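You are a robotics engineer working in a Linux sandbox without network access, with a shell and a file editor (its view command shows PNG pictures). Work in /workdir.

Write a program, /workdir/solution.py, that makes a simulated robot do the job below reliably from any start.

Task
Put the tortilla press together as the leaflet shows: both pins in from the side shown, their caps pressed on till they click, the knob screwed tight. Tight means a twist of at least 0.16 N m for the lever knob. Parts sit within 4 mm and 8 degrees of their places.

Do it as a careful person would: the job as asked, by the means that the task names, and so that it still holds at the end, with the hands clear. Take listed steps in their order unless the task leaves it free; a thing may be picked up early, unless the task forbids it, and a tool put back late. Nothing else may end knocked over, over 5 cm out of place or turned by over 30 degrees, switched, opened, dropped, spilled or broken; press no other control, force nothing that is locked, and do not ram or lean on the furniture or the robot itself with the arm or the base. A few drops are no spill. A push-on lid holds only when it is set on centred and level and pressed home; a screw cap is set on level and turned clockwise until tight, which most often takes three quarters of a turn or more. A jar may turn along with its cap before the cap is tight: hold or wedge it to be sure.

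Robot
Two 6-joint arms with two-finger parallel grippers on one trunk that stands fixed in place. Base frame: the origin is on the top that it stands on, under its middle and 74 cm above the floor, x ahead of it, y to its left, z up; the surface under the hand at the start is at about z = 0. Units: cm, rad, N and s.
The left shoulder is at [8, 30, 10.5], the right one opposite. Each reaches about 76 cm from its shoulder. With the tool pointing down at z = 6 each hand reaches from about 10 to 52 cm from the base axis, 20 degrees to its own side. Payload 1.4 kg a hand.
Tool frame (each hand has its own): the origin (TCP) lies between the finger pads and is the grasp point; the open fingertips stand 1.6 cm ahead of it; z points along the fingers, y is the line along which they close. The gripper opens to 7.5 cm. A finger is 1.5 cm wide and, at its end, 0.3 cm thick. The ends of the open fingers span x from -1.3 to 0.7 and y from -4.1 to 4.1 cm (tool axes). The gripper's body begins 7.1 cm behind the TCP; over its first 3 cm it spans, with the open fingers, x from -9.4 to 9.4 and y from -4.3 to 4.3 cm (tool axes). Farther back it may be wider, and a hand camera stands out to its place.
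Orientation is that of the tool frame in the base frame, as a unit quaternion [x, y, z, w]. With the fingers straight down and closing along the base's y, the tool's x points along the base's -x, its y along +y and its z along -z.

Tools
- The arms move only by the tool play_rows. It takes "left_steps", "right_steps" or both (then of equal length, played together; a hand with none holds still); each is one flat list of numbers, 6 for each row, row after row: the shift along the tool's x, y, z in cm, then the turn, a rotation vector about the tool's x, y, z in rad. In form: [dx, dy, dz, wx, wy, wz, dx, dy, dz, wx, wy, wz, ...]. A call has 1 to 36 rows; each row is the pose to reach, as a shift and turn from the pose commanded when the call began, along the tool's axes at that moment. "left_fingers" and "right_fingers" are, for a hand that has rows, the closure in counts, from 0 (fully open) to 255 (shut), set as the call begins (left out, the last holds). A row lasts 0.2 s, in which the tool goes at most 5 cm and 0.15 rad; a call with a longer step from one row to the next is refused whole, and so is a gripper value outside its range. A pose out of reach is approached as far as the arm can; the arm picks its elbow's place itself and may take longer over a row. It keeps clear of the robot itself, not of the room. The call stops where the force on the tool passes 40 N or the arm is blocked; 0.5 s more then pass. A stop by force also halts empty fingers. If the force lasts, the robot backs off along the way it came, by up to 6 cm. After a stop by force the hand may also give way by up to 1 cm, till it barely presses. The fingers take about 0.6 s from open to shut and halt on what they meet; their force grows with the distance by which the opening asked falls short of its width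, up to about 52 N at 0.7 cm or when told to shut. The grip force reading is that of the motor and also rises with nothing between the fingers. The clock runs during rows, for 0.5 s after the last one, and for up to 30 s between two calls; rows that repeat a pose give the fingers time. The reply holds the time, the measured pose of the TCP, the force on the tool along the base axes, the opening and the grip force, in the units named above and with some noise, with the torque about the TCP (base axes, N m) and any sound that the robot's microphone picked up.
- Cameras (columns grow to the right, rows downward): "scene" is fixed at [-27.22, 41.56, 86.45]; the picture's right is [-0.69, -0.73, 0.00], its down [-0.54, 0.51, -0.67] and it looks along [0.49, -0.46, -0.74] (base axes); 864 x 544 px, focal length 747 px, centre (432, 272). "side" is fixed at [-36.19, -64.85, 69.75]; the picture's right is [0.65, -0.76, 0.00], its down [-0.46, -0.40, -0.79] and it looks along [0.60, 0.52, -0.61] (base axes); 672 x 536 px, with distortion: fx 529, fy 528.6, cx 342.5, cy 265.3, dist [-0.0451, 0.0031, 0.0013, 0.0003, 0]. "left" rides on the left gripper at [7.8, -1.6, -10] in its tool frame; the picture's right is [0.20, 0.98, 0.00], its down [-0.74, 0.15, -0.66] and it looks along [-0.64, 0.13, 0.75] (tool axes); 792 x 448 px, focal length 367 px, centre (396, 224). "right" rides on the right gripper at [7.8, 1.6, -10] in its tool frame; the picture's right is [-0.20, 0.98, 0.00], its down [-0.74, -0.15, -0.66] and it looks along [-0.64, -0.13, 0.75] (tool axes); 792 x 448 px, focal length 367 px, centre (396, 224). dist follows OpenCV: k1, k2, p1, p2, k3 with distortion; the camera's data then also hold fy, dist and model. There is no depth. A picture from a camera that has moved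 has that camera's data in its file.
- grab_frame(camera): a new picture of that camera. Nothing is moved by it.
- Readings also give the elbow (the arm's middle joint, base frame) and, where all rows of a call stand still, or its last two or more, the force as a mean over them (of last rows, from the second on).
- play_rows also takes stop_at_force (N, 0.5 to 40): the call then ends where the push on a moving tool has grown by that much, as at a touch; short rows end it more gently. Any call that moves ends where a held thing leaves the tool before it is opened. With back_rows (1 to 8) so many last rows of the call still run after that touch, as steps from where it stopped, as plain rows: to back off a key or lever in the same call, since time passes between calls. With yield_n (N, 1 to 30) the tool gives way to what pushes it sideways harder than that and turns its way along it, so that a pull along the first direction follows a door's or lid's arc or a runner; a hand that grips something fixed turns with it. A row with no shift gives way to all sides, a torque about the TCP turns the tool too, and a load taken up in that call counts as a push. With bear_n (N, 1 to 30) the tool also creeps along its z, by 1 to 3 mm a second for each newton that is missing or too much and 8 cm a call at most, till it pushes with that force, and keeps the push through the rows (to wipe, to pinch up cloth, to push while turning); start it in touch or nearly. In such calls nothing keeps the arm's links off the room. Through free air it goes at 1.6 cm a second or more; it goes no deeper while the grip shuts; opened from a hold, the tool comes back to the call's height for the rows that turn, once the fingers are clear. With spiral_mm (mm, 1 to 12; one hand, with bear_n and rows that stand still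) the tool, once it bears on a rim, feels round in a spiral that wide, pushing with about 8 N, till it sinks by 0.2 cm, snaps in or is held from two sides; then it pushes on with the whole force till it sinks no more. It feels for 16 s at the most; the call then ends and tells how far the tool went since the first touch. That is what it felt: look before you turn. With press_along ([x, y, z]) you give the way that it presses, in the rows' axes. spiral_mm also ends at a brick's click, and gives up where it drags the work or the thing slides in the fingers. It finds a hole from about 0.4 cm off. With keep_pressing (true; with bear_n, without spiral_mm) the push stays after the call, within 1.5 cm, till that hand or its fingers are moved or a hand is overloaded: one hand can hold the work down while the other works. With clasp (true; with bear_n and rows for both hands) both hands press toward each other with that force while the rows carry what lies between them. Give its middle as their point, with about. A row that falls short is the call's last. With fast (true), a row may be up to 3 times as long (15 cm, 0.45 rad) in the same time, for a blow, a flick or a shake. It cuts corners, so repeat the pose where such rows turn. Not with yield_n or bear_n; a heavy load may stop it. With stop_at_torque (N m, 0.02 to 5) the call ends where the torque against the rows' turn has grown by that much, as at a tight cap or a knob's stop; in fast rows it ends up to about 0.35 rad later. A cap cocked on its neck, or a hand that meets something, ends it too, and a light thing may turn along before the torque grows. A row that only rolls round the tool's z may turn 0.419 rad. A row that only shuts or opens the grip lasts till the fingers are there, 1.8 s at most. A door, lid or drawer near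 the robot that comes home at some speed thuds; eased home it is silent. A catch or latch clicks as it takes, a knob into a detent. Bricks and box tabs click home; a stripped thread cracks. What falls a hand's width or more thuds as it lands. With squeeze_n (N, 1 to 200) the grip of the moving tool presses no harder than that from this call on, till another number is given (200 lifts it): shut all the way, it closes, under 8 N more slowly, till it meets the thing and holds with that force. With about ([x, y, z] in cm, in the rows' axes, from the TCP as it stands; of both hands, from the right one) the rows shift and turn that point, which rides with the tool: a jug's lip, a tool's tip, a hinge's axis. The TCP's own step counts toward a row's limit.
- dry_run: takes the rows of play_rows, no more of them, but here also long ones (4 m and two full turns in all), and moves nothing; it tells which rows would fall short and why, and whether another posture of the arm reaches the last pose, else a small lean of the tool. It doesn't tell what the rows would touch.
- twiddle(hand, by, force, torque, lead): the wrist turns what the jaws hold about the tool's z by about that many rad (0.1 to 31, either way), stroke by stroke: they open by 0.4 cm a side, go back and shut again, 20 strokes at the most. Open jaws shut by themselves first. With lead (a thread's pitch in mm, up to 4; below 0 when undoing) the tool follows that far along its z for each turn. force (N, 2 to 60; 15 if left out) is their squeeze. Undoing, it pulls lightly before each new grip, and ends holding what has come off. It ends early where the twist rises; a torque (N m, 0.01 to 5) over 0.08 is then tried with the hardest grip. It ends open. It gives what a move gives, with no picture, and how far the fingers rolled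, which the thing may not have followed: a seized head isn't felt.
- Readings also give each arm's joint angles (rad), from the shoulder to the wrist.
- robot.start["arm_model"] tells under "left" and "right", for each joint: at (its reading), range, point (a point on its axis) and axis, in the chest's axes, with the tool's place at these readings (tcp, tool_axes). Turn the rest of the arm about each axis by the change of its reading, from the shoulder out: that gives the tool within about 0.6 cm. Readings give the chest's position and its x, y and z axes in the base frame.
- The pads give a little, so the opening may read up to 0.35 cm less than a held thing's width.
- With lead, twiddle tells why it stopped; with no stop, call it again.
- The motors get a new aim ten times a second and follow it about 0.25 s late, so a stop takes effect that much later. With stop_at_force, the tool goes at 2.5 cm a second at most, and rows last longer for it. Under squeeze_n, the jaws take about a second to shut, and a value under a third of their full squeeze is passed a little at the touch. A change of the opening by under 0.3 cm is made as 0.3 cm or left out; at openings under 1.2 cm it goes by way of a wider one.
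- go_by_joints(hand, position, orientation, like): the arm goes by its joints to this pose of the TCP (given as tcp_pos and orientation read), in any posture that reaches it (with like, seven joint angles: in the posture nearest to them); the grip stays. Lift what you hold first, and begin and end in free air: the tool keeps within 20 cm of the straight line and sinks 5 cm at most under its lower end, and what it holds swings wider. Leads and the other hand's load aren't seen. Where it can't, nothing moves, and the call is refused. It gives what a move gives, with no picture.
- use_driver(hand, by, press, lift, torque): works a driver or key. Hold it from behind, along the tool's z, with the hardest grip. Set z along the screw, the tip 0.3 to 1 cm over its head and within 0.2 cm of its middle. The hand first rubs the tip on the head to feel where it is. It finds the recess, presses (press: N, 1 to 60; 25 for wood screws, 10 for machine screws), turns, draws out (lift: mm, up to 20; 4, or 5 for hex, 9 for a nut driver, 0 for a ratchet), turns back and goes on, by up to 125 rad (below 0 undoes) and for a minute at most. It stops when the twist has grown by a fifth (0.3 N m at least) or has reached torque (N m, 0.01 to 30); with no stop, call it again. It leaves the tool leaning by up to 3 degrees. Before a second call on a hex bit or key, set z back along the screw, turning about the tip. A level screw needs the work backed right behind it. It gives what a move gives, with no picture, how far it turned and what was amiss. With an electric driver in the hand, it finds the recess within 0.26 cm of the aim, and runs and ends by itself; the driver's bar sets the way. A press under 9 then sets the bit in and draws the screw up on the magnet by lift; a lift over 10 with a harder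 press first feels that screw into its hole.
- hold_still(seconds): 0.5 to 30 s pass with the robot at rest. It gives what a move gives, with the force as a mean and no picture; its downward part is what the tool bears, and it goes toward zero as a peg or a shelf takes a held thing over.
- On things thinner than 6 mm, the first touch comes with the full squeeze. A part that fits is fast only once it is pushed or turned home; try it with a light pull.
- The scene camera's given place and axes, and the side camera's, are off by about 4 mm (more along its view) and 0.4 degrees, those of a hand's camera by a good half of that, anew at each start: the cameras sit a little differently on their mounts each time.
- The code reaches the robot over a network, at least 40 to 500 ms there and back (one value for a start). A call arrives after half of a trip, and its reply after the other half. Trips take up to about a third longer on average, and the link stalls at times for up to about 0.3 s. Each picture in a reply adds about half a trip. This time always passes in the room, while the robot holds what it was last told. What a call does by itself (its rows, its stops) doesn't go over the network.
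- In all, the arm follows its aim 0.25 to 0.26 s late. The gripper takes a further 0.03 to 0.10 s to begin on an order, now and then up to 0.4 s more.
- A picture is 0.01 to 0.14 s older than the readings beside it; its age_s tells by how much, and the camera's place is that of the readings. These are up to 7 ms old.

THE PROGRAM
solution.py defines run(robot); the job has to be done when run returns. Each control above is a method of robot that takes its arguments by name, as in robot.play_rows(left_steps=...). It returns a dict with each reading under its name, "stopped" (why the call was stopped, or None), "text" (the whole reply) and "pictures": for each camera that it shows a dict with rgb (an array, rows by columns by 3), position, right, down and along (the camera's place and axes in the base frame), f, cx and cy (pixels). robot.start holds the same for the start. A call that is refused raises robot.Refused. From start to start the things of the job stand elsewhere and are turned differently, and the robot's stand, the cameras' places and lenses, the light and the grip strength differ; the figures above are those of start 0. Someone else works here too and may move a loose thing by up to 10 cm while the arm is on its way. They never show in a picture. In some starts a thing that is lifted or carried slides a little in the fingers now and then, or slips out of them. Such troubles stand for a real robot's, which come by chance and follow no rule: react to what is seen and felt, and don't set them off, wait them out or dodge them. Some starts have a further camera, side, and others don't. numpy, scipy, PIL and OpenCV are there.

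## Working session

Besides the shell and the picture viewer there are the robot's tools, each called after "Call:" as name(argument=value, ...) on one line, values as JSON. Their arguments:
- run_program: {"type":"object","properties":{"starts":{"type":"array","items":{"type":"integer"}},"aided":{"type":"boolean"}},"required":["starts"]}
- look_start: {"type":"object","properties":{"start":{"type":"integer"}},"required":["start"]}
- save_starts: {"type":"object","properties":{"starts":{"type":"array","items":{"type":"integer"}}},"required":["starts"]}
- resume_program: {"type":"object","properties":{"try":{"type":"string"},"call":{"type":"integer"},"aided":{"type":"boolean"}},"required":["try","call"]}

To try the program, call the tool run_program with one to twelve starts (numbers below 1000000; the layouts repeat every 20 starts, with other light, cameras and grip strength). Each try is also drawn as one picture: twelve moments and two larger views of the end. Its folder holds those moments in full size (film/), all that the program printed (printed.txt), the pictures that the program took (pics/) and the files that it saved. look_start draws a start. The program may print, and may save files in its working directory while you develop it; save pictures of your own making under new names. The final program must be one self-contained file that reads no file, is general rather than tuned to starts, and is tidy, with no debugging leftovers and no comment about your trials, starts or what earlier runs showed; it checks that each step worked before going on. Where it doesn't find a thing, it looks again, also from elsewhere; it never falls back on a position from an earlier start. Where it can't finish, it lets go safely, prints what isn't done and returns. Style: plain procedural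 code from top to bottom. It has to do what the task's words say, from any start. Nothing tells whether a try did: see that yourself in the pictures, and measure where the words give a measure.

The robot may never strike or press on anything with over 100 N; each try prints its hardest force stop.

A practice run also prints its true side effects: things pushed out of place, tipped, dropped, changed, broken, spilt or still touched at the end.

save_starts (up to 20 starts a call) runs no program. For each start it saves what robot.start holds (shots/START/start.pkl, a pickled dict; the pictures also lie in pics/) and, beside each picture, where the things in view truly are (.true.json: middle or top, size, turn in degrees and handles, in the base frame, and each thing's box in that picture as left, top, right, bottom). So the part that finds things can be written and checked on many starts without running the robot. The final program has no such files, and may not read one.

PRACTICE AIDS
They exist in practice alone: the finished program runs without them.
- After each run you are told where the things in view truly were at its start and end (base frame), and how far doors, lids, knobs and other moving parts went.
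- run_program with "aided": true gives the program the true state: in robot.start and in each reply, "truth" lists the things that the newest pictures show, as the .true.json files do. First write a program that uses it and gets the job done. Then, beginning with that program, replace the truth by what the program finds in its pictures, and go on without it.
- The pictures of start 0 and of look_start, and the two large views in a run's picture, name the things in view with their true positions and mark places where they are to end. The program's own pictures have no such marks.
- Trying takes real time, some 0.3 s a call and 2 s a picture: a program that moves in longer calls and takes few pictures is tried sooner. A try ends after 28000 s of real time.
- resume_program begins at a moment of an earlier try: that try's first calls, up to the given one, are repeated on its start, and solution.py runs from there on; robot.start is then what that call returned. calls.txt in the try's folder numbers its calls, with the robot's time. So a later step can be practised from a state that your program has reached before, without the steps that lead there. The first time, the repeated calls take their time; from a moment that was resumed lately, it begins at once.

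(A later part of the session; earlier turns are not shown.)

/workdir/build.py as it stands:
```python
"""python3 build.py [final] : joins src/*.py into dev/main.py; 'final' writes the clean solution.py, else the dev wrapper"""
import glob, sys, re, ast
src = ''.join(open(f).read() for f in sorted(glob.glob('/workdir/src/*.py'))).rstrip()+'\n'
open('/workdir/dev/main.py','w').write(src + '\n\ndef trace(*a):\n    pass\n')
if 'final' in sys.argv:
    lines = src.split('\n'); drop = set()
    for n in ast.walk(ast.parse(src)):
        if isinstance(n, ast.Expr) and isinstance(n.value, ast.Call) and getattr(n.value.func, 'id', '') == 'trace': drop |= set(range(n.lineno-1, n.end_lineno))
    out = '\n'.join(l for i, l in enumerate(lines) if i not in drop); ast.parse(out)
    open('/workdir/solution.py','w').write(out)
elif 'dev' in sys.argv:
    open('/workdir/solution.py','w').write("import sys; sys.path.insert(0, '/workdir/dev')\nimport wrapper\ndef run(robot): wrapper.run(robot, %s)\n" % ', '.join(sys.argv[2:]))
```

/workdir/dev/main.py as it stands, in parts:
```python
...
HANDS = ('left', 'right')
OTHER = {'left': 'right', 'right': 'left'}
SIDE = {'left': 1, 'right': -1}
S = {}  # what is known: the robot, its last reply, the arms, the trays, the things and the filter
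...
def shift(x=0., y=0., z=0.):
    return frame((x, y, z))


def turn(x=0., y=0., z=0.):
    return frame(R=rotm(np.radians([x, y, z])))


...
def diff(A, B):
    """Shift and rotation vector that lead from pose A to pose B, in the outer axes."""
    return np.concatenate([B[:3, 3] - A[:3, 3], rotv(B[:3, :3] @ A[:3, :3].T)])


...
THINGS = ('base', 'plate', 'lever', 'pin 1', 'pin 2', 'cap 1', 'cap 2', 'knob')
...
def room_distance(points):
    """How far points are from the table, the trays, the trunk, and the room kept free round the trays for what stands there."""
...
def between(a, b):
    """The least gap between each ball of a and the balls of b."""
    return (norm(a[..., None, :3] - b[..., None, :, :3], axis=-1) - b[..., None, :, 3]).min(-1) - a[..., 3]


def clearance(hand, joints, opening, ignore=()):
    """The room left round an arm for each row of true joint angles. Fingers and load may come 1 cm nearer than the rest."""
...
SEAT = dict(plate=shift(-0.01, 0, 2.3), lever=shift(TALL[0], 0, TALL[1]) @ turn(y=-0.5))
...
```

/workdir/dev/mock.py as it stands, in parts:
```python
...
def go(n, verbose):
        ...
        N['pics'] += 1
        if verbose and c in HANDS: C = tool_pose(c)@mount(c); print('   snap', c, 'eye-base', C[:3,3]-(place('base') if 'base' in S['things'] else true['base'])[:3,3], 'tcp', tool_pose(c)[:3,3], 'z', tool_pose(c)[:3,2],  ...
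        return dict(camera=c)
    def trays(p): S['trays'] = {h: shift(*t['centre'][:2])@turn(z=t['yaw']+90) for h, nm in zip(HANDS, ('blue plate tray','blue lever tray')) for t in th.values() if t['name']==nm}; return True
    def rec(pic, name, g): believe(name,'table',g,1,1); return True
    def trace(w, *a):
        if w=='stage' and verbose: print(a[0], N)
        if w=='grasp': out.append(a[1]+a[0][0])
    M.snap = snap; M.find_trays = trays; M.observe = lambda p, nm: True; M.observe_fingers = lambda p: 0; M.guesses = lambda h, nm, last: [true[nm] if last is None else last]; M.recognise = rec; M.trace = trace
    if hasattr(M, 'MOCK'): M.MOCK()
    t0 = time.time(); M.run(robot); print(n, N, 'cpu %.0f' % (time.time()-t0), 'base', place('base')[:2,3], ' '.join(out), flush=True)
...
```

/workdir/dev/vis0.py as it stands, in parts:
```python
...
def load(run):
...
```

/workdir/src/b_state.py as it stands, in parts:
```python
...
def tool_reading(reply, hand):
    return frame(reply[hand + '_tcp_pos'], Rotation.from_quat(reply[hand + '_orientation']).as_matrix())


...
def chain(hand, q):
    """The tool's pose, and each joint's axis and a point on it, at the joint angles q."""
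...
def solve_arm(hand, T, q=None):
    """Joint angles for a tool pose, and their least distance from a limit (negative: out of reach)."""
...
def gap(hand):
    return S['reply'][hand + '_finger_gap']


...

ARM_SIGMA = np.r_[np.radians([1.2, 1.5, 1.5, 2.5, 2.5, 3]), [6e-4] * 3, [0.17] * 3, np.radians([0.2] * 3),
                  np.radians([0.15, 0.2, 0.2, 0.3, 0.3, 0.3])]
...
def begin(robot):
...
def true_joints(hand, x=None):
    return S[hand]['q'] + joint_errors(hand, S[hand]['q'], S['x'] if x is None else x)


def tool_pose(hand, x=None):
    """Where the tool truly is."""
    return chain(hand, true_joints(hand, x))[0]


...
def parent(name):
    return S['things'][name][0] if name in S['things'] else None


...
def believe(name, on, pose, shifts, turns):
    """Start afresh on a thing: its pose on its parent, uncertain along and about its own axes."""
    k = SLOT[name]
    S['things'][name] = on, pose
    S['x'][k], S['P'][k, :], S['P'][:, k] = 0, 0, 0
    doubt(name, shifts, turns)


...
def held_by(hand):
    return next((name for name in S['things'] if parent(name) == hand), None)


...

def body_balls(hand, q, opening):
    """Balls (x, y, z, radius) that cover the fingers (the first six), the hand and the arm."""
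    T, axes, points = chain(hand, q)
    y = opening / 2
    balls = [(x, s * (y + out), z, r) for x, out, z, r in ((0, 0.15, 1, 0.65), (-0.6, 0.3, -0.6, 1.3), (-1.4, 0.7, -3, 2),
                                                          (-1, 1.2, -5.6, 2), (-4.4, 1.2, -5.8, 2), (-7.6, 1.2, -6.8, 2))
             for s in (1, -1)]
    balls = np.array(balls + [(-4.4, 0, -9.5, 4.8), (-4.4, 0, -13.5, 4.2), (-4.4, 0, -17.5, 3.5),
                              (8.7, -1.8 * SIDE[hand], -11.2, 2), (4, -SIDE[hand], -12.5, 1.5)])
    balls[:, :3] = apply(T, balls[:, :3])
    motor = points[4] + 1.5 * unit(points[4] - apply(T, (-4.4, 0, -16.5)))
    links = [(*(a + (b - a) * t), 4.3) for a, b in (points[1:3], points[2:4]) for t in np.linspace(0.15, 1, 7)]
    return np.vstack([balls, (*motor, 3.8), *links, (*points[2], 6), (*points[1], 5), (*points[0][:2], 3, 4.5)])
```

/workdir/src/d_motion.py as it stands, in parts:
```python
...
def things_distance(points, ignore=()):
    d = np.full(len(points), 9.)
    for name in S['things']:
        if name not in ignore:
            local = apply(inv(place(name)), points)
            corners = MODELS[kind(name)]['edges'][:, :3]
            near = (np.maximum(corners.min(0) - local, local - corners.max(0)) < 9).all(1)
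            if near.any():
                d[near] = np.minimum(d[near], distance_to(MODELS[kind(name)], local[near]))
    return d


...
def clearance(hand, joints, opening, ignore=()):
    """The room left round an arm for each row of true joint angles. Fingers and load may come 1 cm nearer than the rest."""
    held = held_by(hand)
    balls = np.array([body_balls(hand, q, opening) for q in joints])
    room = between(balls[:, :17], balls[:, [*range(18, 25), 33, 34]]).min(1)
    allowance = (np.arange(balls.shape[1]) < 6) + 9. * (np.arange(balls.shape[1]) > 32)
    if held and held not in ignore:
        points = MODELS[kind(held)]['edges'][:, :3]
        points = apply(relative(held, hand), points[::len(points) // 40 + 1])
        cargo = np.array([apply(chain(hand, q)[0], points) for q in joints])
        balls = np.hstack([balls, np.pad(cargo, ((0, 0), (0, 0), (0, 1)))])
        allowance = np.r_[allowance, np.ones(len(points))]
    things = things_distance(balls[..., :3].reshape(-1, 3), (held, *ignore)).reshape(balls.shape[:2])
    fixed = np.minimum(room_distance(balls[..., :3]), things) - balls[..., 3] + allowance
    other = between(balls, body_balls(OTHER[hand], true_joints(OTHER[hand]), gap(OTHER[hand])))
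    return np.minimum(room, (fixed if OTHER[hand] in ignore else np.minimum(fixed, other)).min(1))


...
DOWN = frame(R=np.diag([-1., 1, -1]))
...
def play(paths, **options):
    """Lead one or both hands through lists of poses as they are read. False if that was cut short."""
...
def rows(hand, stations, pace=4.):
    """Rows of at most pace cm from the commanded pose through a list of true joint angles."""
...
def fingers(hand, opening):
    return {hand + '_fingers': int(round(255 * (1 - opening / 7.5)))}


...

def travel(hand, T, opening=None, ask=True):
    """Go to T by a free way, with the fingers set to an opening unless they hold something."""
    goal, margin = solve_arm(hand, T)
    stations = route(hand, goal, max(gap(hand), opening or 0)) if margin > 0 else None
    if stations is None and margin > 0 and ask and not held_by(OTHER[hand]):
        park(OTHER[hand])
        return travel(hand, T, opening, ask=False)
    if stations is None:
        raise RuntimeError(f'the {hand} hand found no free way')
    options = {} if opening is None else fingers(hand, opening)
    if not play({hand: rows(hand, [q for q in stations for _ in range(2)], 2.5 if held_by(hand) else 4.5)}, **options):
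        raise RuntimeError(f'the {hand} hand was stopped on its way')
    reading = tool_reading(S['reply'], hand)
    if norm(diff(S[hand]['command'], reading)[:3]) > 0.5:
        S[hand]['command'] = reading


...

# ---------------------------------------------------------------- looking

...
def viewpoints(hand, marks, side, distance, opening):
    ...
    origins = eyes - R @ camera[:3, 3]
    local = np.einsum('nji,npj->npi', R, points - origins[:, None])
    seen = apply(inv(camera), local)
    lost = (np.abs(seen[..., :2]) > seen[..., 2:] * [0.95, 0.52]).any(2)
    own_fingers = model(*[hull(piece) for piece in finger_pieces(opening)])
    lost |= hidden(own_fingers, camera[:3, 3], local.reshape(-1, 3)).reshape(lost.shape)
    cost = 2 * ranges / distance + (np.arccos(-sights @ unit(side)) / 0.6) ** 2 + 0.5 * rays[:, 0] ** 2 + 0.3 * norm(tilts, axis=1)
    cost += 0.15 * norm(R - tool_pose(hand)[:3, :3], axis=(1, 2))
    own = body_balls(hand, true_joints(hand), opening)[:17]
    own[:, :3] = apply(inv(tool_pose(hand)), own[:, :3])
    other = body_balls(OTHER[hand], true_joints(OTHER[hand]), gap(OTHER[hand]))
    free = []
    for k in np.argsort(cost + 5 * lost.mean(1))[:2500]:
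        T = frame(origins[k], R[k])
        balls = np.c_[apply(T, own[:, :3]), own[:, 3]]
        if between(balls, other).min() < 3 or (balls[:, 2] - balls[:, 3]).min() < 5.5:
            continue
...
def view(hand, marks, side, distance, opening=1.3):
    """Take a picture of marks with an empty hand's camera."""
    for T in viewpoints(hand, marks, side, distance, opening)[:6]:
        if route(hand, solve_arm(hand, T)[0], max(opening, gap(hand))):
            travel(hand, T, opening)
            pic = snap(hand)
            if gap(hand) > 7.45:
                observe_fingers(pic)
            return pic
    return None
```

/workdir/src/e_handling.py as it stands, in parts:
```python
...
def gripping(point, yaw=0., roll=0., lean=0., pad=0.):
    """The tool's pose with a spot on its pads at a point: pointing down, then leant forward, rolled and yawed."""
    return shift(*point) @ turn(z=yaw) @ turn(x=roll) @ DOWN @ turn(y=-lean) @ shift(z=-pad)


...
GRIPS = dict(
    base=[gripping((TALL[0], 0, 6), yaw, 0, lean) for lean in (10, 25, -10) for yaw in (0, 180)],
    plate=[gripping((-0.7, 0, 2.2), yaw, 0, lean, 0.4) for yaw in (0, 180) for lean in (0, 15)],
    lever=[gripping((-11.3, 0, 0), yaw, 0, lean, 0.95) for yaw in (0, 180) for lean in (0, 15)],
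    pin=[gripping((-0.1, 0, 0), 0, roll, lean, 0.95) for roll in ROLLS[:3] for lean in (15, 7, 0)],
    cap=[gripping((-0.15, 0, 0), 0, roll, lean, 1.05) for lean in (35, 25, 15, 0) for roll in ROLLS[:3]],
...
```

```bash
cd /workdir; python3 - <<'EOF'
p='/workdir/dev/mock.py'; s=open(p).read()
s=s.replace("M.observe = lambda p, nm: True;","M.observe = obs;").replace("    def trace(w, *a):","""    def obs(p, nm):
        if parent(nm)=='base' and nm in SEAT: believe(nm,'base',SEAT[nm],.1,1)
        return True
    def trace(w, *a):
        if w=='note' and a[0]=='TROUBLE' and verbose: traceback.print_exc(limit=6)""")
open(p,'w').write(s)
EOF
python3 build.py dev "verbose=True" ; cd dev; export OMP_NUM_THREADS=1; python3 mock.py 1 v 2>&1 | grep -v snap; python3 mock.py 0 4 9 12 16
```

```text
Traceback (most recent call last):
  File "/workdir/dev/main.py", line 1497, in work_through
    step(*arguments)
    ~~~~^^^^^^^^^^^^
  File "/workdir/dev/main.py", line 1480, in fit_hinged
    lower_knuckle(hand, name)
    ~~~~~~~~~~~~~^^^^^^^^^^^^
  File "/workdir/dev/main.py", line 1449, in lower_knuckle
    watch(helper, ['base', name], on_axis(name) + (0, 0, 3), (0.3 * outward, SIDE[helper], 1), 18)
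    ~~~~~^^^^^^^^^^^^^^^^^^^^^^^^^^^^^^^^^^^^^^^^^^^^^^^^^^^^^^^^^^^^^^^^^^^^^^^^^^^^^^^^^^^^^^^^^
  File "/workdir/dev/main.py", line 1435, in watch
    pic = view(hand, marks, place('base')[:3, :3] @ side, distance)
  File "/workdir/dev/main.py", line 1145, in view
    travel(hand, T, opening)
    ~~~~~~^^^^^^^^^^^^^^^^^^
  File "/workdir/dev/main.py", line 1069, in travel
    raise RuntimeError(f'the {hand} hand found no free way')
RuntimeError: the right hand found no free way
Traceback (most recent call last):
  File "/workdir/dev/main.py", line 1497, in work_through
    step(*arguments)
    ~~~~^^^^^^^^^^^^
  File "/workdir/dev/main.py", line 1478, in fit_hinged
    pick_up(name, [[place('base') @ shift(z=z) @ SEAT[name] for z in (0, 4.5)]])
    ~~~~~~~^^^^^^^^^^^^^^^^^^^^^^^^^^^^^^^^^^^^^^^^^^^^^^^^^^^^^^^^^^^^^^^^^^^^^
  File "/workdir/dev/main.py", line 1352, in pick_up
    find(hand, name)
    ~~~~^^^^^^^^^^^^
  File "/workdir/dev/main.py", line 1226, in find
    raise RuntimeError(f'the {what} was not found')
RuntimeError: the lever was not found
Traceback (most recent call last):
  File "/workdir/dev/main.py", line 1497, in work_through
    step(*arguments)
    ~~~~^^^^^^^^^^^^
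  File "/workdir/dev/main.py", line 1478, in fit_hinged
    pick_up(name, [[place('base') @ shift(z=z) @ SEAT[name] for z in (0, 4.5)]])
    ~~~~~~~^^^^^^^^^^^^^^^^^^^^^^^^^^^^^^^^^^^^^^^^^^^^^^^^^^^^^^^^^^^^^^^^^^^^^
  File "/workdir/dev/main.py", line 1352, in pick_up
    find(hand, name)
    ~~~~^^^^^^^^^^^^
  File "/workdir/dev/main.py", line 1226, in find
    raise RuntimeError(f'the {what} was not found')
RuntimeError: the lever was not found
Traceback (most recent call last):
  File "/workdir/dev/main.py", line 1497, in work_through
    step(*arguments)
    ~~~~^^^^^^^^^^^^
  File "/workdir/dev/main.py", line 1478, in fit_hinged
    pick_up(name, [[place('base') @ shift(z=z) @ SEAT[name] for z in (0, 4.5)]])
    ~~~~~~~^^^^^^^^^^^^^^^^^^^^^^^^^^^^^^^^^^^^^^^^^^^^^^^^^^^^^^^^^^^^^^^^^^^^^
  File "/workdir/dev/main.py", line 1352, in pick_up
    find(hand, name)
    ~~~~^^^^^^^^^^^^
  File "/workdir/dev/main.py", line 1226, in find
    raise RuntimeError(f'the {what} was not found')
RuntimeError: the lever was not found
find the base {'pics': 0, 'rows': 0, 'calls': 0}
set the base out {'pics': 7, 'rows': 76, 'calls': 8}
fit the plate {'pics': 13, 'rows': 253, 'calls': 34}
Trouble (fit the plate): the right hand found no free way
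fit the lever {'pics': 23, 'rows': 482, 'calls': 60}
Trouble (fit the lever): the lever was not found
Trouble (fit the lever): the lever was not found
Trouble (fit the lever): the lever was not found
Not done: fit the lever
1 {'pics': 23, 'rows': 482, 'calls': 60} cpu 29 base [27.   4.1] basel basel platel
Trouble (find the base): the left hand found no free way
Trouble (find the base): the left hand found no free way
Trouble (find the base): the left hand found no free way
Not done: find the base, set the base out, fit the plate, fit the lever
0 {'pics': 9, 'rows': 30, 'calls': 3} cpu 4 base [ 29.5 -12.2] 
Trouble (find the base): the left hand found no free way
Trouble (find the base): the left hand found no free way
Trouble (find the base): the left hand found no free way
Not done: find the base, set the base out, fit the plate, fit the lever
4 {'pics': 9, 'rows': 27, 'calls': 3} cpu 4 base [ 21.3 -10.7] 
Trouble (set the base out): the base is out of reach
Trouble (set the base out): the base is out of reach
Trouble (set the base out): the base is out of reach
Not done: set the base out, fit the plate, fit the lever
9 {'pics': 7, 'rows': 76, 'calls': 7} cpu 9 base [41.1 -5.3] 
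Trouble (fit the plate): the plate was not seen over its hinge
Trouble (fit the plate): the left hand found no free way
Trouble (fit the plate): the left hand found no free way
Not done: fit the plate, fit the lever
12 {'pics': 18, 'rows': 380, 'calls': 48} cpu 28 base [27.   3.1] basel platel platel
Trouble (fit the plate): the right hand found no free way
Trouble (fit the plate): the left hand found no free way
Trouble (fit the plate): the left hand found no free way
Not done: fit the plate, fit the lever
16 {'pics': 19, 'rows': 382, 'calls': 49} cpu 16 base [27. -0.] baser platel platel
```

Call:
run_program(starts=[19,14], aided=true)

```text
start 19: the program ran to its end; ended at 233 s after 103 calls; force stops 0; side effects: tp plate is still touched; picture: runs/005_start19/film.png
truly, at the start (base frame, cm): press base middle [37.6, -0.1, 3.9], turned -56.0 degrees; upper press plate middle [40.3, 31.5, 2.0], turned -90.0 degrees; press lever middle [34.8, -23.5, 1.9], turned -88.0 degrees; hinge pin middle [40.1, -34.8, 1.3], turned -100.0 degrees; hinge pin middle [46.1, -34.6, 1.3], turned -99.0 degrees; lever knob middle [19.9, -36.4, 2.3], turned 82.0 degrees; pin cap middle [24.2, 28.5, 1.3], turned 172.0 degrees; pin cap middle [24.2, 22.0, 1.3], turned 172.0 degrees; blue plate tray middle [36.2, 29.5, 0.8], turned -90.0 degrees; blue lever tray middle [35.4, -30.5, 0.8], turned -88.0 degrees; yellow t-shirt middle [34.8, -58.0, 3.9], its own corners (two of the hem, then the upper outer ends) [[34.1, -62.9, 0.6], [35.8, -58.4, 0.5], [42.9, -52.7, 0.5], [24.2, -59.7, 0.5]], the middle of its top edge [33.8, -53.8, 1.1], 18% lying open; pink washing basket middle [34.2, 58.0, 3.5], turned -90.0 degrees; teal t-shirt middle [33.9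, 58.7, 4.0], its own corners (two of the hem, then the upper outer ends) [[34.1, 50.9, 0.5], [33.9, 57.4, 0.5], [43.0, 63.5, 0.5], [26.0, 52.9, 0.5]], the middle of its top edge [35.5, 66.0, 1.6], 18% lying open; blue washing basket middle [34.2, -58.0, 3.5], turned -90.0 degrees; orange napkin middle [58.6, 58.0, 2.0], its own corners [[50.4, 63.6, 0.5], [53.0, 50.0, 0.5], [64.2, 49.1, 2.7], [67.5, 66.1, 2.2]], 31% lying open; white linen basket middle [58.9, 58.0, 2.3], turned -90.0 degrees
truly, at the end (base frame, cm): press base middle [27.4, -1.5, 3.9], turned -86.0 degrees; upper press plate middle [26.0, -1.3, 6.4], turned -85.0 degrees; press lever middle [34.8, -23.5, 1.9], turned -88.0 degrees; hinge pin middle [40.1, -34.8, 1.3], turned -100.0 degrees; hinge pin middle [46.1, -34.6, 1.3], turned -99.0 degrees; lever knob middle [19.9, -36.4, 2.3], turned 82.0 degrees; pin cap middle [24.2, 28.5, 1.3], turned 172.0 degrees; pin cap middle [24.2, 22.0, 1.3], turned 172.0 degrees; blue lever tray middle [35.4, -30.5, 0.8], turned -88.0 degrees; blue plate tray middle [36.2, 29.5, 0.8], turned -90.0 degrees; press leaflet middle [63.8, 0.0, 13.3], turned -90.0 degrees
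Trouble (fit the plate): the plate is not in line with its hinge
Trouble (fit the plate): the right hand found no free way
Trouble (fit the plate): the right hand found no free way
Not done: fit the plate, fit the lever

start 14: the program ran to its end; ended at 136 s after 69 calls; force stops 0; side effects: tp plate is still touched; picture: runs/005_start14/film.png
truly, at the start (base frame, cm): press base middle [28.4, -0.8, 3.9], turned 77.0 degrees; upper press plate middle [39.4, 33.1, 2.0], turned 0.0 degrees; press lever middle [34.8, -24.8, 1.9], turned -92.0 degrees; hinge pin middle [39.2, -36.5, 1.3], turned -104.0 degrees; hinge pin middle [45.2, -36.8, 1.3], turned -104.0 degrees; lever knob middle [23.4, -41.5, 2.3], turned 88.0 degrees; pin cap middle [24.2, 28.5, 1.3], turned 171.0 degrees; pin cap middle [24.2, 22.0, 1.3], turned 171.0 degrees; blue plate tray middle [36.2, 29.5, 0.8], turned -90.0 degrees; blue lever tray middle [34.9, -31.9, 0.8], turned -92.0 degrees; yellow t-shirt middle [34.8, -58.0, 3.9], its own corners (two of the hem, then the upper outer ends) [[34.1, -62.9, 0.6], [35.8, -58.4, 0.5], [42.9, -52.7, 0.5], [24.2, -59.7, 0.5]], the middle of its top edge [33.8, -53.8, 1.1], 18% lying open; pink washing basket middle [34.2, 58.0, 3.5], turned -90.0 degrees; teal t-shirt middle [33.9, 58.7, 4.0], its own corners (two of the hem, then the upper outer ends) [[34.1, 50.9, 0.5], [33.9, 57.4, 0.5], [43.0, 63.5, 0.5], [26.0, 52.9, 0.5]], the middle of its top edge [35.5, 66.0, 1.6], 18% lying open; blue washing basket middle [34.2, -58.0, 3.5], turned -90.0 degrees; orange napkin middle [58.6, 58.0, 2.0], its own corners [[50.4, 63.6, 0.5], [53.0, 50.0, 0.5], [64.2, 49.1, 2.7], [67.5, 66.1, 2.2]], 31% lying open; white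 linen basket middle [58.9, 58.0, 2.3], turned -90.0 degrees
truly, at the end (base frame, cm): press base middle [28.0, -0.7, 3.9], turned -89.0 degrees; upper press plate middle [38.9, 33.0, 5.2], turned 0.0 degrees; press lever middle [34.8, -24.8, 1.9], turned -92.0 degrees; hinge pin middle [39.2, -36.5, 1.3], turned -104.0 degrees; hinge pin middle [45.2, -36.8, 1.3], turned -104.0 degrees; lever knob middle [23.4, -41.5, 2.3], turned 88.0 degrees; pin cap middle [24.2, 28.5, 1.3], turned 172.0 degrees; pin cap middle [24.2, 22.0, 1.3], turned 172.0 degrees; blue plate tray middle [36.2, 29.5, 0.8], turned -90.0 degrees; blue lever tray middle [34.9, -31.9, 0.8], turned -92.0 degrees; pink washing basket middle [34.2, 58.0, 3.5], turned -90.0 degrees; teal t-shirt middle [33.9, 58.7, 4.0], its own corners (two of the hem, then the upper outer ends) [[34.1, 50.9, 0.5], [33.9, 57.4, 0.5], [43.0, 63.5, 0.5], [26.0, 52.9, 0.5]], the middle of its top edge [35.5, 66.0, 1.6], 18% lying open; yellow t-shirt middle [34.8, -58.0, 3.9], its own corners (two of the hem, then the upper outer ends) [[34.1, -62.9, 0.6], [35.8, -58.4, 0.5], [42.9, -52.7, 0.5], [24.2, -59.7, 0.5]], the middle of its top edge [33.8, -53.8, 1.1], 18% lying open; blue washing basket middle [34.2, -58.0, 3.5], turned -90.0 degrees; orange napkin middle [58.6, 58.0, 2.0], its own corners [[50.4, 63.6, 0.5], [53.0, 50.0, 0.5], [64.2, 49.1, 2.7], [67.5, 66.1, 2.2]], 31% lying open; white linen basket middle [58.9, 58.0, 2.3], turned -90.0 degrees
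Trouble (fit the plate): the left hand found no free way
Trouble (fit the plate): the left hand found no free way
Trouble (fit the plate): the left hand found no free way
Not done: fit the plate, fit the lever
```

```bash
cd /workdir; wc -l src/*; cut -c1-170 runs/005_start19/log.txt | head -130
```

```text
  268 src/a_geometry.py
  206 src/b_state.py
  386 src/c_vision.py
  292 src/d_motion.py
  221 src/e_handling.py
  112 src/f_steps.py
   24 src/z_run.py
 1509 total
1 1s STAGE find the base wall 1 cpu 1
7 8s  fingers right 0.67 [0.36 -0.13 0.08] [-0.05 0.06 -0.09]
7 8s  obs p5 r base 0.68/0.68/0.42/0.39/0.68 new  sur 0 d 0.54 0.5 r 28 err[-0.19 0.30 0.00] yaw 2.7
10 18s  fingers right 0.63 [0.37 -0.15 0.09] [-0.07 0.06 -0.16]
10 18s  obs p6 r base 0.70/0.70   sur 6 d 0.97 1.1 r 27 err[-0.13 -0.03 0.00] yaw 0.5
12 22s  fingers right 0.67 [0.36 -0.15 0.10] [-0.07 0.06 -0.16]
12 22s  obs p7 r base 0.65/0.65   sur 2 d 0.16 0.2 r 27 err[0.07 0.04 0.00] yaw 0.5
15 31s  fingers left 0.64 [-0.09 -0.16 0.04] [0.31 0.00 0.05]
15 31s  obs p8 l base 0.67/0.67   sur 5 d 1.00 3.8 r 27 err[0.44 0.03 -0.00] yaw -0.2
17 38s  fingers left 0.66 [-0.09 -0.15 0.03] [0.38 0.01 0.07]
17 38s  obs p9 l base 0.71/0.71   sur 3 d 0.31 0.6 r 28 err[0.66 -0.11 -0.00] yaw -0.6
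18 41s STAGE set the base out wall 74 cpu 16
20 43s  obs p10 l base 0.64/0.64   sur 1 d 0.06 0.2 r 26 err[0.72 -0.14 -0.00] yaw -0.7
22 46s  obs p11 l base 0.64/0.64   sur 2 d 0.07 0.2 r 23 err[0.82 -0.22 -0.01] yaw -0.9
24 52s   settle l [0.06 -0.06 0.26] ang 0.5
25 55s   settle l [0.02 0.05 -0.10] ang 0.6
27 58s  grasp left base [0.01 -0.08 0.04] [0.32 -0.44 0.02] gap 5.30 50.90
33 68s  fingers left 0.67 [-0.10 -0.15 0.03] [0.36 0.02 0.07]
33 68s  obs p12 l base 0.67/0.67   sur 1 d 0.32 0.4 r 28 err[0.91 -0.08 0.01] yaw -1.5
35 75s  obs p13 l base 0.68/0.68   sur 5 d 0.11 0.9 r 15 err[0.95 -0.12 0.01] yaw -1.1
37 78s  obs p14 l base 0.65/0.65   sur 2 d 0.10 0.2 r 12 err[0.98 -0.17 0.01] yaw -1.1
39 84s   settle l [0.02 0.08 -0.05] ang 0.3
41 87s  grasp left base [0.08 0.03 0.10] [-0.15 0.03 -0.04] gap 5.30 50.90
48 101s  fingers left 0.67 [-0.10 -0.14 0.03] [0.44 0.03 0.09]
48 101s  obs p15 l base 0.67/0.67   sur 2 d 0.67 0.7 r 27 err[0.63 -0.16 0.00] yaw -1.6
49 103s STAGE fit the plate wall 230 cpu 24
53 108s  fingers left 0.64 [-0.10 -0.14 0.03] [0.45 0.00 0.08]
53 108s  obs p18 l plate 0.75/0.75/0.74/0.44/0.75 new  sur 12 d 0.45 1.2 r 24 err[1.08 -0.36 -0.01] yaw -1.6
55 113s  obs p19 l plate 0.78/0.78   sur 2 d 0.21 0.2 r 19 err[1.18 -0.33 -0.01] yaw -1.4
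57 116s  obs p20 l plate 0.76/0.76   sur 2 d 0.10 0.1 r 17 err[1.23 -0.31 -0.02] yaw -1.3
59 122s   settle l [-0.08 0.08 -0.19] ang 0.3
60 124s   settle l [-0.02 -0.07 -0.21] ang 0.4
61 127s   settle l [-0.07 -0.11 -0.19] ang 0.2
62 130s   settle l [-0.10 0.02 -0.18] ang 0.3
64 133s  grasp left plate [-0.07 -0.01 -0.18] [0.25 -0.35 -0.08] gap 1.18 50.60
66 135s  obs p21 l plate 0.78/0.78   sur 1 d 0.17 0.3 r 15 err[1.16 -0.39 0.00] yaw -1.4
69 144s   settle l [-0.07 -0.01 0.28] ang 0.8
70 144s  obs p22 l plate 0.69/0.69   sur 2 d 0.03 0.1 r 15 err[0.47 -0.20 0.20] yaw -1.4
70 144s  obs p22 l base 0.00/0.00  UNSEEN sur 0 d 0.00 0.0 r 20 err[0.54 -0.18 0.02] yaw -1.4
72 153s  obs p23 r base 0.70/0.70   sur 6 d 0.41 1.1 r 28 err[0.65 0.02 0.01] yaw -0.7
72 153s  obs p23 r plate 0.61/0.62   sur 7 d 0.42 0.5 r 24 err[0.60 0.02 -0.09] yaw -1.2
73 157s   settle l [0.04 -0.06 -0.18] ang 0.4
76 169s  obs p24 r base 0.61/0.61   sur 3 d 0.38 0.9 r 28 err[0.63 0.03 0.03] yaw -0.7
76 169s  obs p24 r plate 0.60/0.60   sur 1 d 0.06 0.1 r 27 err[0.63 0.05 -0.10] yaw -1.4
77 174s   settle l [0.03 0.01 -0.00] ang 0.3
79 180s   settle l [0.09 0.07 -0.12] ang 0.2
80 180s  obs p25 r base 0.63/0.63   sur 1 d 0.02 0.1 r 28 err[0.64 0.02 0.03] yaw -0.7
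80 180s  obs p25 r plate 0.60/0.60   sur 2 d 0.04 0.3 r 28 err[0.66 0.01 -0.11] yaw -0.9
80 180s knuckle [0.28 0.01 1.39]
82 188s   settle l [-0.05 0.09 0.06] ang 0.2
89 204s  obs p26 r base 0.61/0.61   sur 3 d 0.35 0.6 r 22 err[0.61 0.07 0.04] yaw -0.6
89 204s  obs p26 r plate 0.64/0.64   sur 3 d 0.33 1.2 r 21 err[0.57 0.09 -0.14] yaw -0.9
89 204s seated [-0.04 0.17 -0.23]
89 204s TROUBLE the plate is not in line with its hinge
91 207s  obs p27 l plate 0.71/0.72   sur 2 d 0.23 0.3 r 20 err[0.60 0.05 -0.13] yaw -1.0
93 210s  obs p28 l plate 0.70/0.70   sur 3 d 0.13 0.1 r 17 err[0.60 0.01 -0.12] yaw -1.1
95 215s   settle l [-0.16 0.03 -0.24] ang 0.4
96 218s   settle l [-0.04 0.12 -0.21] ang 0.6
97 221s   settle l [-0.13 0.07 -0.25] ang 0.3
98 224s   settle l [-0.10 0.08 -0.23] ang 0.5
100 227s  grasp left plate [-0.01 -0.03 -0.02] [-0.14 0.01 0.40] gap 1.18 50.30
102 229s  obs p29 l plate 0.72/0.72   sur 0 d 0.04 0.2 r 15 err[0.51 0.03 -0.07] yaw -1.4
102 229s TROUBLE the right hand found no free way
102 229s TROUBLE the right hand found no free way
103 233s STAGE end wall 616 cpu 50
```

View /workdir/runs/005_start19/ov/026.jpg

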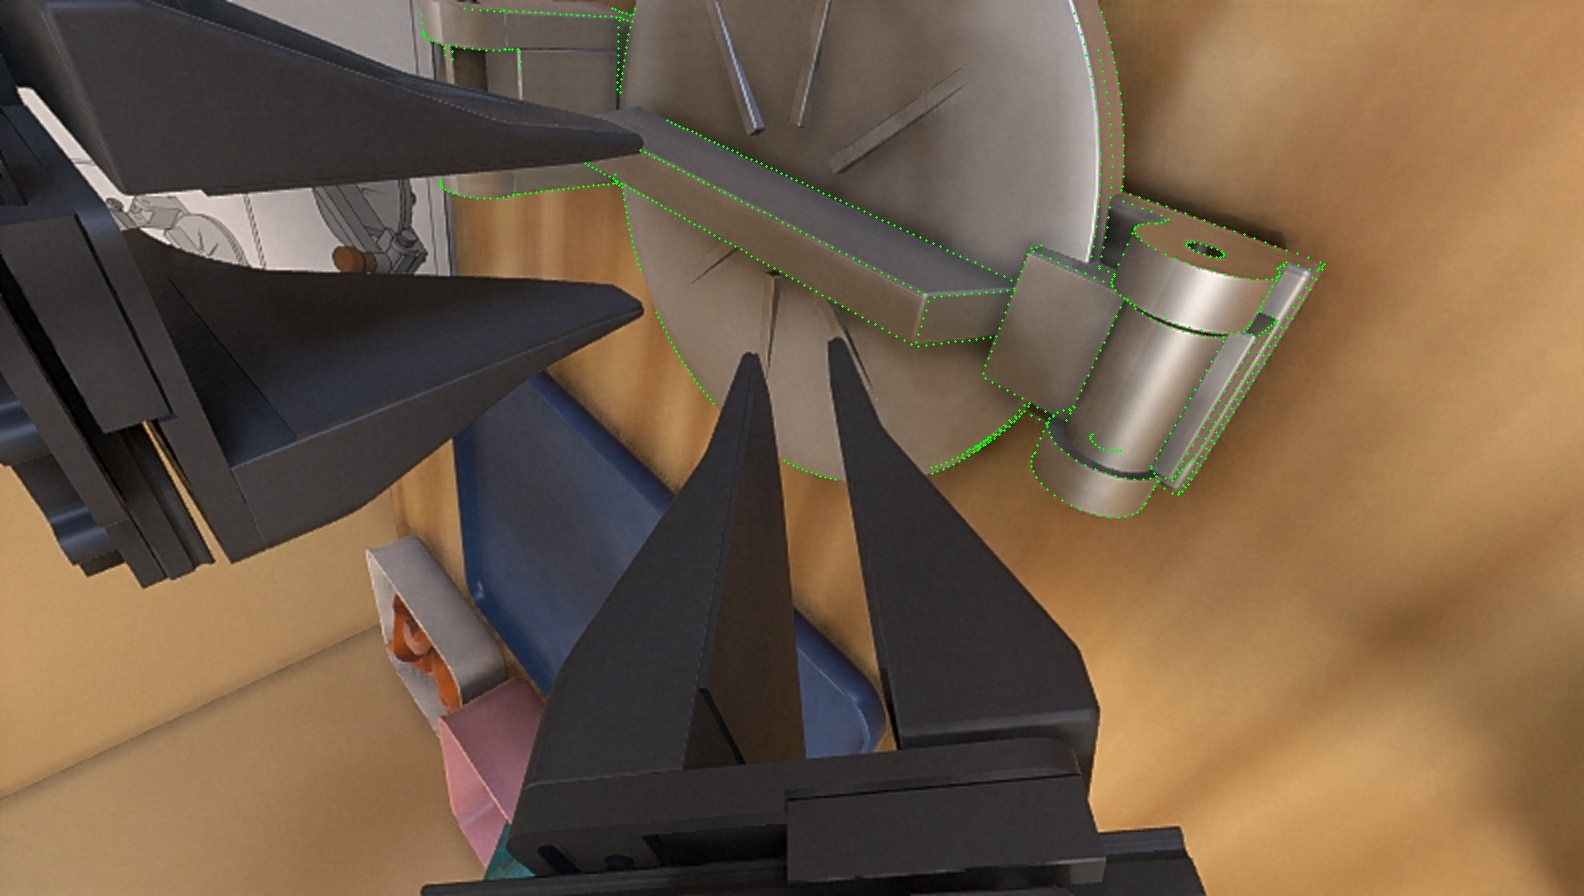

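```bash
cd /workdir; grep -v settle runs/005_start14/log.txt | cut -c1-150 | head -40; ls runs/005_start14/pics | head -8
```

```text
1 1s STAGE find the base wall 1 cpu 1
7 6s  fingers right 0.68 [0.12 -0.16 0.15] [-0.21 0.11 -0.04]
7 6s  obs p5 r base 0.69/0.44/0.69/0.30/0.69 new  sur 5 d 0.07 14.5 r 27 err[0.76 -0.11 0.00] yaw 0.6
10 16s  fingers right 0.67 [0.13 -0.18 0.16] [-0.29 0.11 -0.08]
10 16s  obs p6 r base 0.65/0.65   sur 8 d 0.81 1.1 r 29 err[0.80 -0.07 0.01] yaw -1.0
12 20s  fingers right 0.65 [0.12 -0.18 0.16] [-0.33 0.08 -0.08]
12 20s  obs p7 r base 0.66/0.67   sur 3 d 0.15 0.5 r 27 err[0.89 0.13 0.00] yaw -0.1
15 27s  fingers left 0.64 [0.16 0.15 -0.18] [0.11 -0.01 -0.10]
15 27s  obs p8 l base 0.65/0.65   sur 5 d 2.61 3.6 r 28 err[0.21 0.56 -0.00] yaw 1.3
17 32s  fingers left 0.67 [0.17 0.16 -0.20] [0.18 -0.01 -0.10]
17 32s  obs p9 l base 0.67/0.67   sur 1 d 0.30 0.3 r 29 err[0.29 0.58 -0.00] yaw 1.1
18 34s STAGE set the base out wall 60 cpu 13
20 40s  obs p10 l base 0.66/0.66   sur 12 d 0.58 0.4 r 26 err[0.11 0.66 0.00] yaw 1.3
22 42s  obs p11 l base 0.66/0.66   sur 2 d 0.09 0.1 r 24 err[0.06 0.66 0.00] yaw 1.4
26 50s  grasp left base [0.08 -0.00 0.00] [0.11 0.16 -0.05] gap 5.30 57.10
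34 66s  fingers left 0.64 [0.14 0.15 -0.22] [0.14 0.06 -0.10]
34 66s  obs p12 l base 0.67/0.67   sur 1 d 0.44 0.5 r 30 err[0.08 0.55 0.01] yaw 2.0
37 73s  obs p13 l base 0.68/0.68   sur 4 d 0.32 0.8 r 18 err[-0.01 0.68 0.01] yaw 2.6
39 76s  obs p14 l base 0.67/0.67   sur 1 d 0.07 0.2 r 15 err[-0.04 0.68 0.01] yaw 2.6
45 89s  grasp left base [0.01 0.07 0.05] [-0.11 0.04 0.14] gap 5.30 57.00
52 102s  fingers left 0.66 [0.15 0.16 -0.23] [0.17 0.06 -0.08]
52 102s  obs p15 l base 0.68/0.68   sur 0 d 0.30 0.2 r 27 err[-0.29 0.77 -0.00] yaw 1.7
53 104s STAGE fit the plate wall 244 cpu 22
57 107s  fingers left 0.63 [0.15 0.16 -0.23] [0.18 0.05 -0.08]
57 107s  obs p18 l plate 0.67/0.67/0.48/0.49/0.67 new  sur 7 d 2.52 3.0 r 24 err[-1.12 1.33 0.03] yaw 2.5
59 114s  obs p19 l plate 0.76/0.76   sur 2 d 0.20 0.2 r 19 err[-1.19 1.33 0.01] yaw 2.4
61 117s  obs p20 l plate 0.71/0.72   sur 5 d 0.14 0.2 r 17 err[-1.18 1.25 0.01] yaw 2.3
66 127s  grasp left plate [-0.01 0.06 0.06] [-0.00 0.08 -0.05] gap 1.18 57.00
68 129s  obs p21 l plate 0.73/0.73   sur 0 d 0.11 0.5 r 15 err[-1.25 1.16 -0.01] yaw 2.1
68 129s TROUBLE the left hand found no free way
68 129s TROUBLE the left hand found no free way
68 129s TROUBLE the left hand found no free way
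69 136s STAGE end wall 331 cpu 33
000_left.json
000_left.png
000_right.json
000_right.png
000_scene.json
000_scene.png
000_side.json
000_side.png
```

```bash
cd /workdir/dev; export OMP_NUM_THREADS=1; cat > t_route.py <<'EOF'
import mock, sys
from mock import *
orig = M.route; cnt=[0]
def route(hand, goal, opening):
    r = orig(hand, goal, opening)
    if r is None and cnt[0]<1:
        cnt[0]+=1; start=true_joints(hand); print(hand, 'start', start, chain(hand,start)[0][:3,3], 'goal', goal, chain(hand,goal)[0][:3,3], 'other', tool_pose(OTHER[hand])[:3,3])
        J=np.linspace(start,goal,10)
        for ig in ((),(OTHER[hand],),(OTHER[hand],*THINGS)): print('  ',clearance(hand,J,opening,ig))
        B=np.array([body_balls(hand,q,opening) for q in J]); print('   self',between(B[:, :17], B[:, [*range(18, 25), 33, 34]]).min(1)); R=(room_distance(B[...,:3])-B[...,3])[:,:33]; print('   room',R.min(1),R.argmin(1)); sys.exit()
    return r
M.route=route
go(int(sys.argv[1]),False)
EOF
for n in 0 14 16 1; do python3 t_route.py $n; done
```

```text
left start [0.  0.4 1.3 1.4 1.6 0. ] [39.7 29.7 10.9] goal [-0.1 -0.2  1.8  1.3  1.5 -0.1] [30. 33. 17.] other [ 23.5 -13.1  16.4]
   [2.3 2.4 2.5 2.6 2.6 2.6 2.7 2.7 2.6 2.6]
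   [2.3 2.4 2.5 2.6 2.6 2.6 2.7 2.7 2.6 2.6]
   [2.3 2.4 2.5 2.6 2.6 2.6 2.7 2.7 2.6 2.6]
   self [9.8 9.6 9.4 9.2 9.  8.6 8.2 7.8 7.4 7. ]
   room [1.8 2.4 2.5 2.6 2.6 2.6 2.7 2.7 2.6 2.6] [ 0 18 18 18 18 18 18 18 18 18]
right start [-0.1 -0.2  1.8  1.3  1.5 -0.1] [ 30. -33.  17.] goal [ 0.7 -0.2  2.2  0.9  1.2  0.7] [16.6 -9.3  9.1] other [26.7 -0.  11.2]
   [3.  3.  3.  3.  3.  3.  3.  2.6 2.3 1.9]
   [3.  3.  3.  3.  3.  3.  3.  2.6 2.3 3. ]
   [3. 3. 3. 3. 3. 3. 3. 3. 3. 3.]
   self [ 7.   6.9  7.1  7.5  8.1  8.6  9.3 10.1 10.5  9.8]
   room [8.5 8.5 8.5 8.5 8.5 7.9 7.  6.1 5.2 4.5] [18 18 18 18 18  1  1  1  1  1]
right start [-0.1 -0.2  1.8  1.3  1.5 -0.1] [ 30. -33.  17.] goal [ 0.8 -0.4  2.4  0.8  1.2  1.2] [16.1 -7.4 10. ] other [26.7 -0.  11.2]
   [3.  3.  3.  3.  3.  3.  3.  3.  2.5 2.6]
   [3.  3.  3.  3.  3.  3.  3.  3.  2.5 2.6]
   [3. 3. 3. 3. 3. 3. 3. 3. 3. 3.]
   self [ 7.   7.1  7.8  8.9 10.2 11.6 10.8 10.1  9.5  9.2]
   room [6.5 7.2 7.2 7.2 7.2 7.1 7.  6.4 5.7 5.2] [ 5 18 19 19 19 19 19  1  1  1]
right start [-0.1 -0.2  1.8  1.3  1.5 -0.1] [ 30. -33.  17.] goal [ 1.5  0.3  1.7  1.2  1.6 -0.4] [10.3  1.   9.2] other [26.7  4.1 11.2]
   [ 2.6  2.6  2.8  3.   3.  -0.5 -1.2 -3.7 -2.3  1. ]
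   [2.6 2.6 2.8 3.  3.  3.  3.  1.7 1.3 1. ]
   [2.6 2.6 2.8 3.  3.  3.  3.  3.  3.  1. ]
   self [ 7.   7.3  7.7  8.1  8.6  9.   9.5 10.  10.5 11. ]
   room [ 2.6  2.6  2.8  3.2  3.6  4.   4.4  4.8  5.1 -0. ] [18 18 18 18 18 18 18 18 18  2]
```

```bash
cd /workdir; python3 - <<'EOF'
p='src/d_motion.py'; s=open(p).read()
s=s.replace("d = np.full(len(points), 9.)","d = np.full(len(points), 20.)").replace("local - corners.max(0)) < 9)","local - corners.max(0)) < 10)")
s=s.replace("allowance = (np.arange(balls.shape[1]) < 6) + 9. * (np.arange(balls.shape[1]) > 32)","allowance = np.zeros(balls.shape[1])\n    allowance[FINGER_BALLS], allowance[SHOULDER_BALLS] = 1, 9")
s=s.replace("between(balls[:, :17], balls[:, [*range(18, 25), 33, 34]])","between(balls[:, HAND_BALLS], balls[:, SHOULDER_BALLS])").replace("opening)[:17]","opening)[HAND_BALLS]")
a=s.index('def travel('); b=s.index('# ---------------------------------------------------------------- looking')
s=s[:a]+'''def follow(hand, stations, opening=None):
    poses = rows(hand, [q for q in stations for _ in range(2)][:-1], 3 if held_by(hand) else 4.8)
    options = {} if opening is None else fingers(hand, opening)
    wait = [S[hand]['command']] * (0 if opening is None else int(abs(opening - gap(hand)) / 3))
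    if not play({hand: wait + poses}, **options):
        raise RuntimeError(f'the {hand} hand was stopped on its way')
    reading = tool_reading(S['reply'], hand)
    if norm(diff(S[hand]['command'], reading)[:3]) > 0.5:
        S[hand]['command'] = reading


def travel(hand, T, opening=None, ask=True):
    """Go to T by a free way, asking the other hand to make room if need be; empty fingers take an opening."""
    goal, margin = solve_arm(hand, T)
    stations = route(hand, goal, gap(hand) if opening is None else opening) if margin > 0 else None
    if stations:
        follow(hand, stations, opening)
    elif margin > 0 and ask and not held_by(OTHER[hand]):
        park(OTHER[hand])
        travel(hand, T, opening, ask=False)
    else:
        raise RuntimeError(f'the {hand} hand found no free way')


def park(hand):
    """Take a hand out of the other one's way, to hang over its own side."""
    if abs(tool_pose(hand)[1, 3]) < 27 or tool_pose(hand)[2, 3] < 9:
        travel(hand, shift(30, SIDE[hand] * 31, 16) @ DOWN @ turn(y=-15), ask=False)


'''+s[b:]
s=s.replace('''        if route(hand, solve_arm(hand, T)[0], max(opening, gap(hand))):
            travel(hand, T, opening)
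''','''        stations = route(hand, solve_arm(hand, T)[0], opening)
        if stations:
            follow(hand, stations, opening)
''')
open(p,'w').write(s)
p='src/b_state.py'; s=open(p).read()
s=s.replace("[0.17] * 3","[0.2] * 3")
s=s.replace('''def body_balls(hand, q, opening):
    """Balls (x, y, z, radius) that cover the fingers (the first six), the hand and the arm."""''','''FINGER_BALLS, HAND_BALLS, SHOULDER_BALLS = np.arange(6), np.arange(17), np.r_[18:25, 33, 34]


def body_balls(hand, q, opening):
    """Balls (x, y, z, radius) that cover the fingers, the hand and the arm."""''')
open(p,'w').write(s)
p='src/e_handling.py'; s=open(p).read()
s=s.replace("gripping((-0.7, 0, 2.2), yaw, 0, lean, 0.4)","gripping((-0.7, 0, 2.45), yaw, 0, lean, 0.7)")
open(p,'w').write(s)
EOF
python3 build.py; cd dev; export OMP_NUM_THREADS=1; cat > t_reach.py <<'EOF'
from t_find import *
np.set_printoptions(precision=2, linewidth=200)
s = pickle.load(open(f'../shots/19/start.pkl','rb')); begin(types.SimpleNamespace(start=s)); S['trays']={'left':shift(36.2,29.5),'right':shift(35.4,-30.5)}
for B in (shift(37.6,0)@turn(z=34), shift(41,0)@turn(z=71), shift(27,0)):
  for h in HANDS:
    print(h,[ '%.2f/%.1f'%(solve_arm(h,shift(z=z)@B@G)[1], clearance(h,[solve_arm(h,shift(z=z)@B@G)[0]],7.5,HANDS)[0]) for G in GRIPS['base'] for z in (0,5)])
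EOF
python3 t_reach.py
```

```text
left ['0.10/3.8', '-0.37/6.0', '0.03/4.7', '-0.32/6.9', '0.36/5.0', '0.11/7.1', '-1.00/2.4', '-1.00/5.2', '-1.00/1.4', '-1.00/4.7', '0.20/5.0', '0.12/7.1']
right ['-1.00/3.5', '-1.00/6.0', '-1.00/3.6', '-1.00/7.1', '0.05/5.0', '-1.00/7.1', '-1.00/2.3', '-1.00/6.0', '-1.00/1.9', '-1.00/2.6', '-0.93/5.0', '-0.93/7.1']
left ['0.22/4.5', '0.01/7.1', '0.27/4.8', '0.06/7.1', '0.11/4.3', '-0.12/7.1', '0.30/4.9', '0.10/7.1', '0.31/4.6', '0.11/6.9', '0.18/4.5', '-0.04/7.1']
right ['-1.00/3.0', '-1.00/6.0', '-1.00/3.1', '-1.00/7.0', '-0.38/4.3', '-1.00/7.1', '-1.00/2.1', '-1.00/5.8', '-1.00/1.8', '-1.00/2.8', '-0.59/4.5', '-0.59/7.1']
left ['0.36/5.0', '0.15/7.1', '-0.30/5.0', '-0.30/7.1', '0.67/5.0', '0.48/7.1', '-0.41/5.0', '-1.00/4.9', '-0.32/5.0', '-1.00/7.1', '-0.20/5.0', '-0.20/7.1']
right ['0.36/5.0', '0.15/7.1', '-0.30/5.0', '-0.30/7.1', '0.67/5.0', '0.48/7.1', '-0.41/5.0', '-1.00/4.9', '-0.32/5.0', '-1.00/7.1', '-0.20/5.0', '-0.20/7.1']
```

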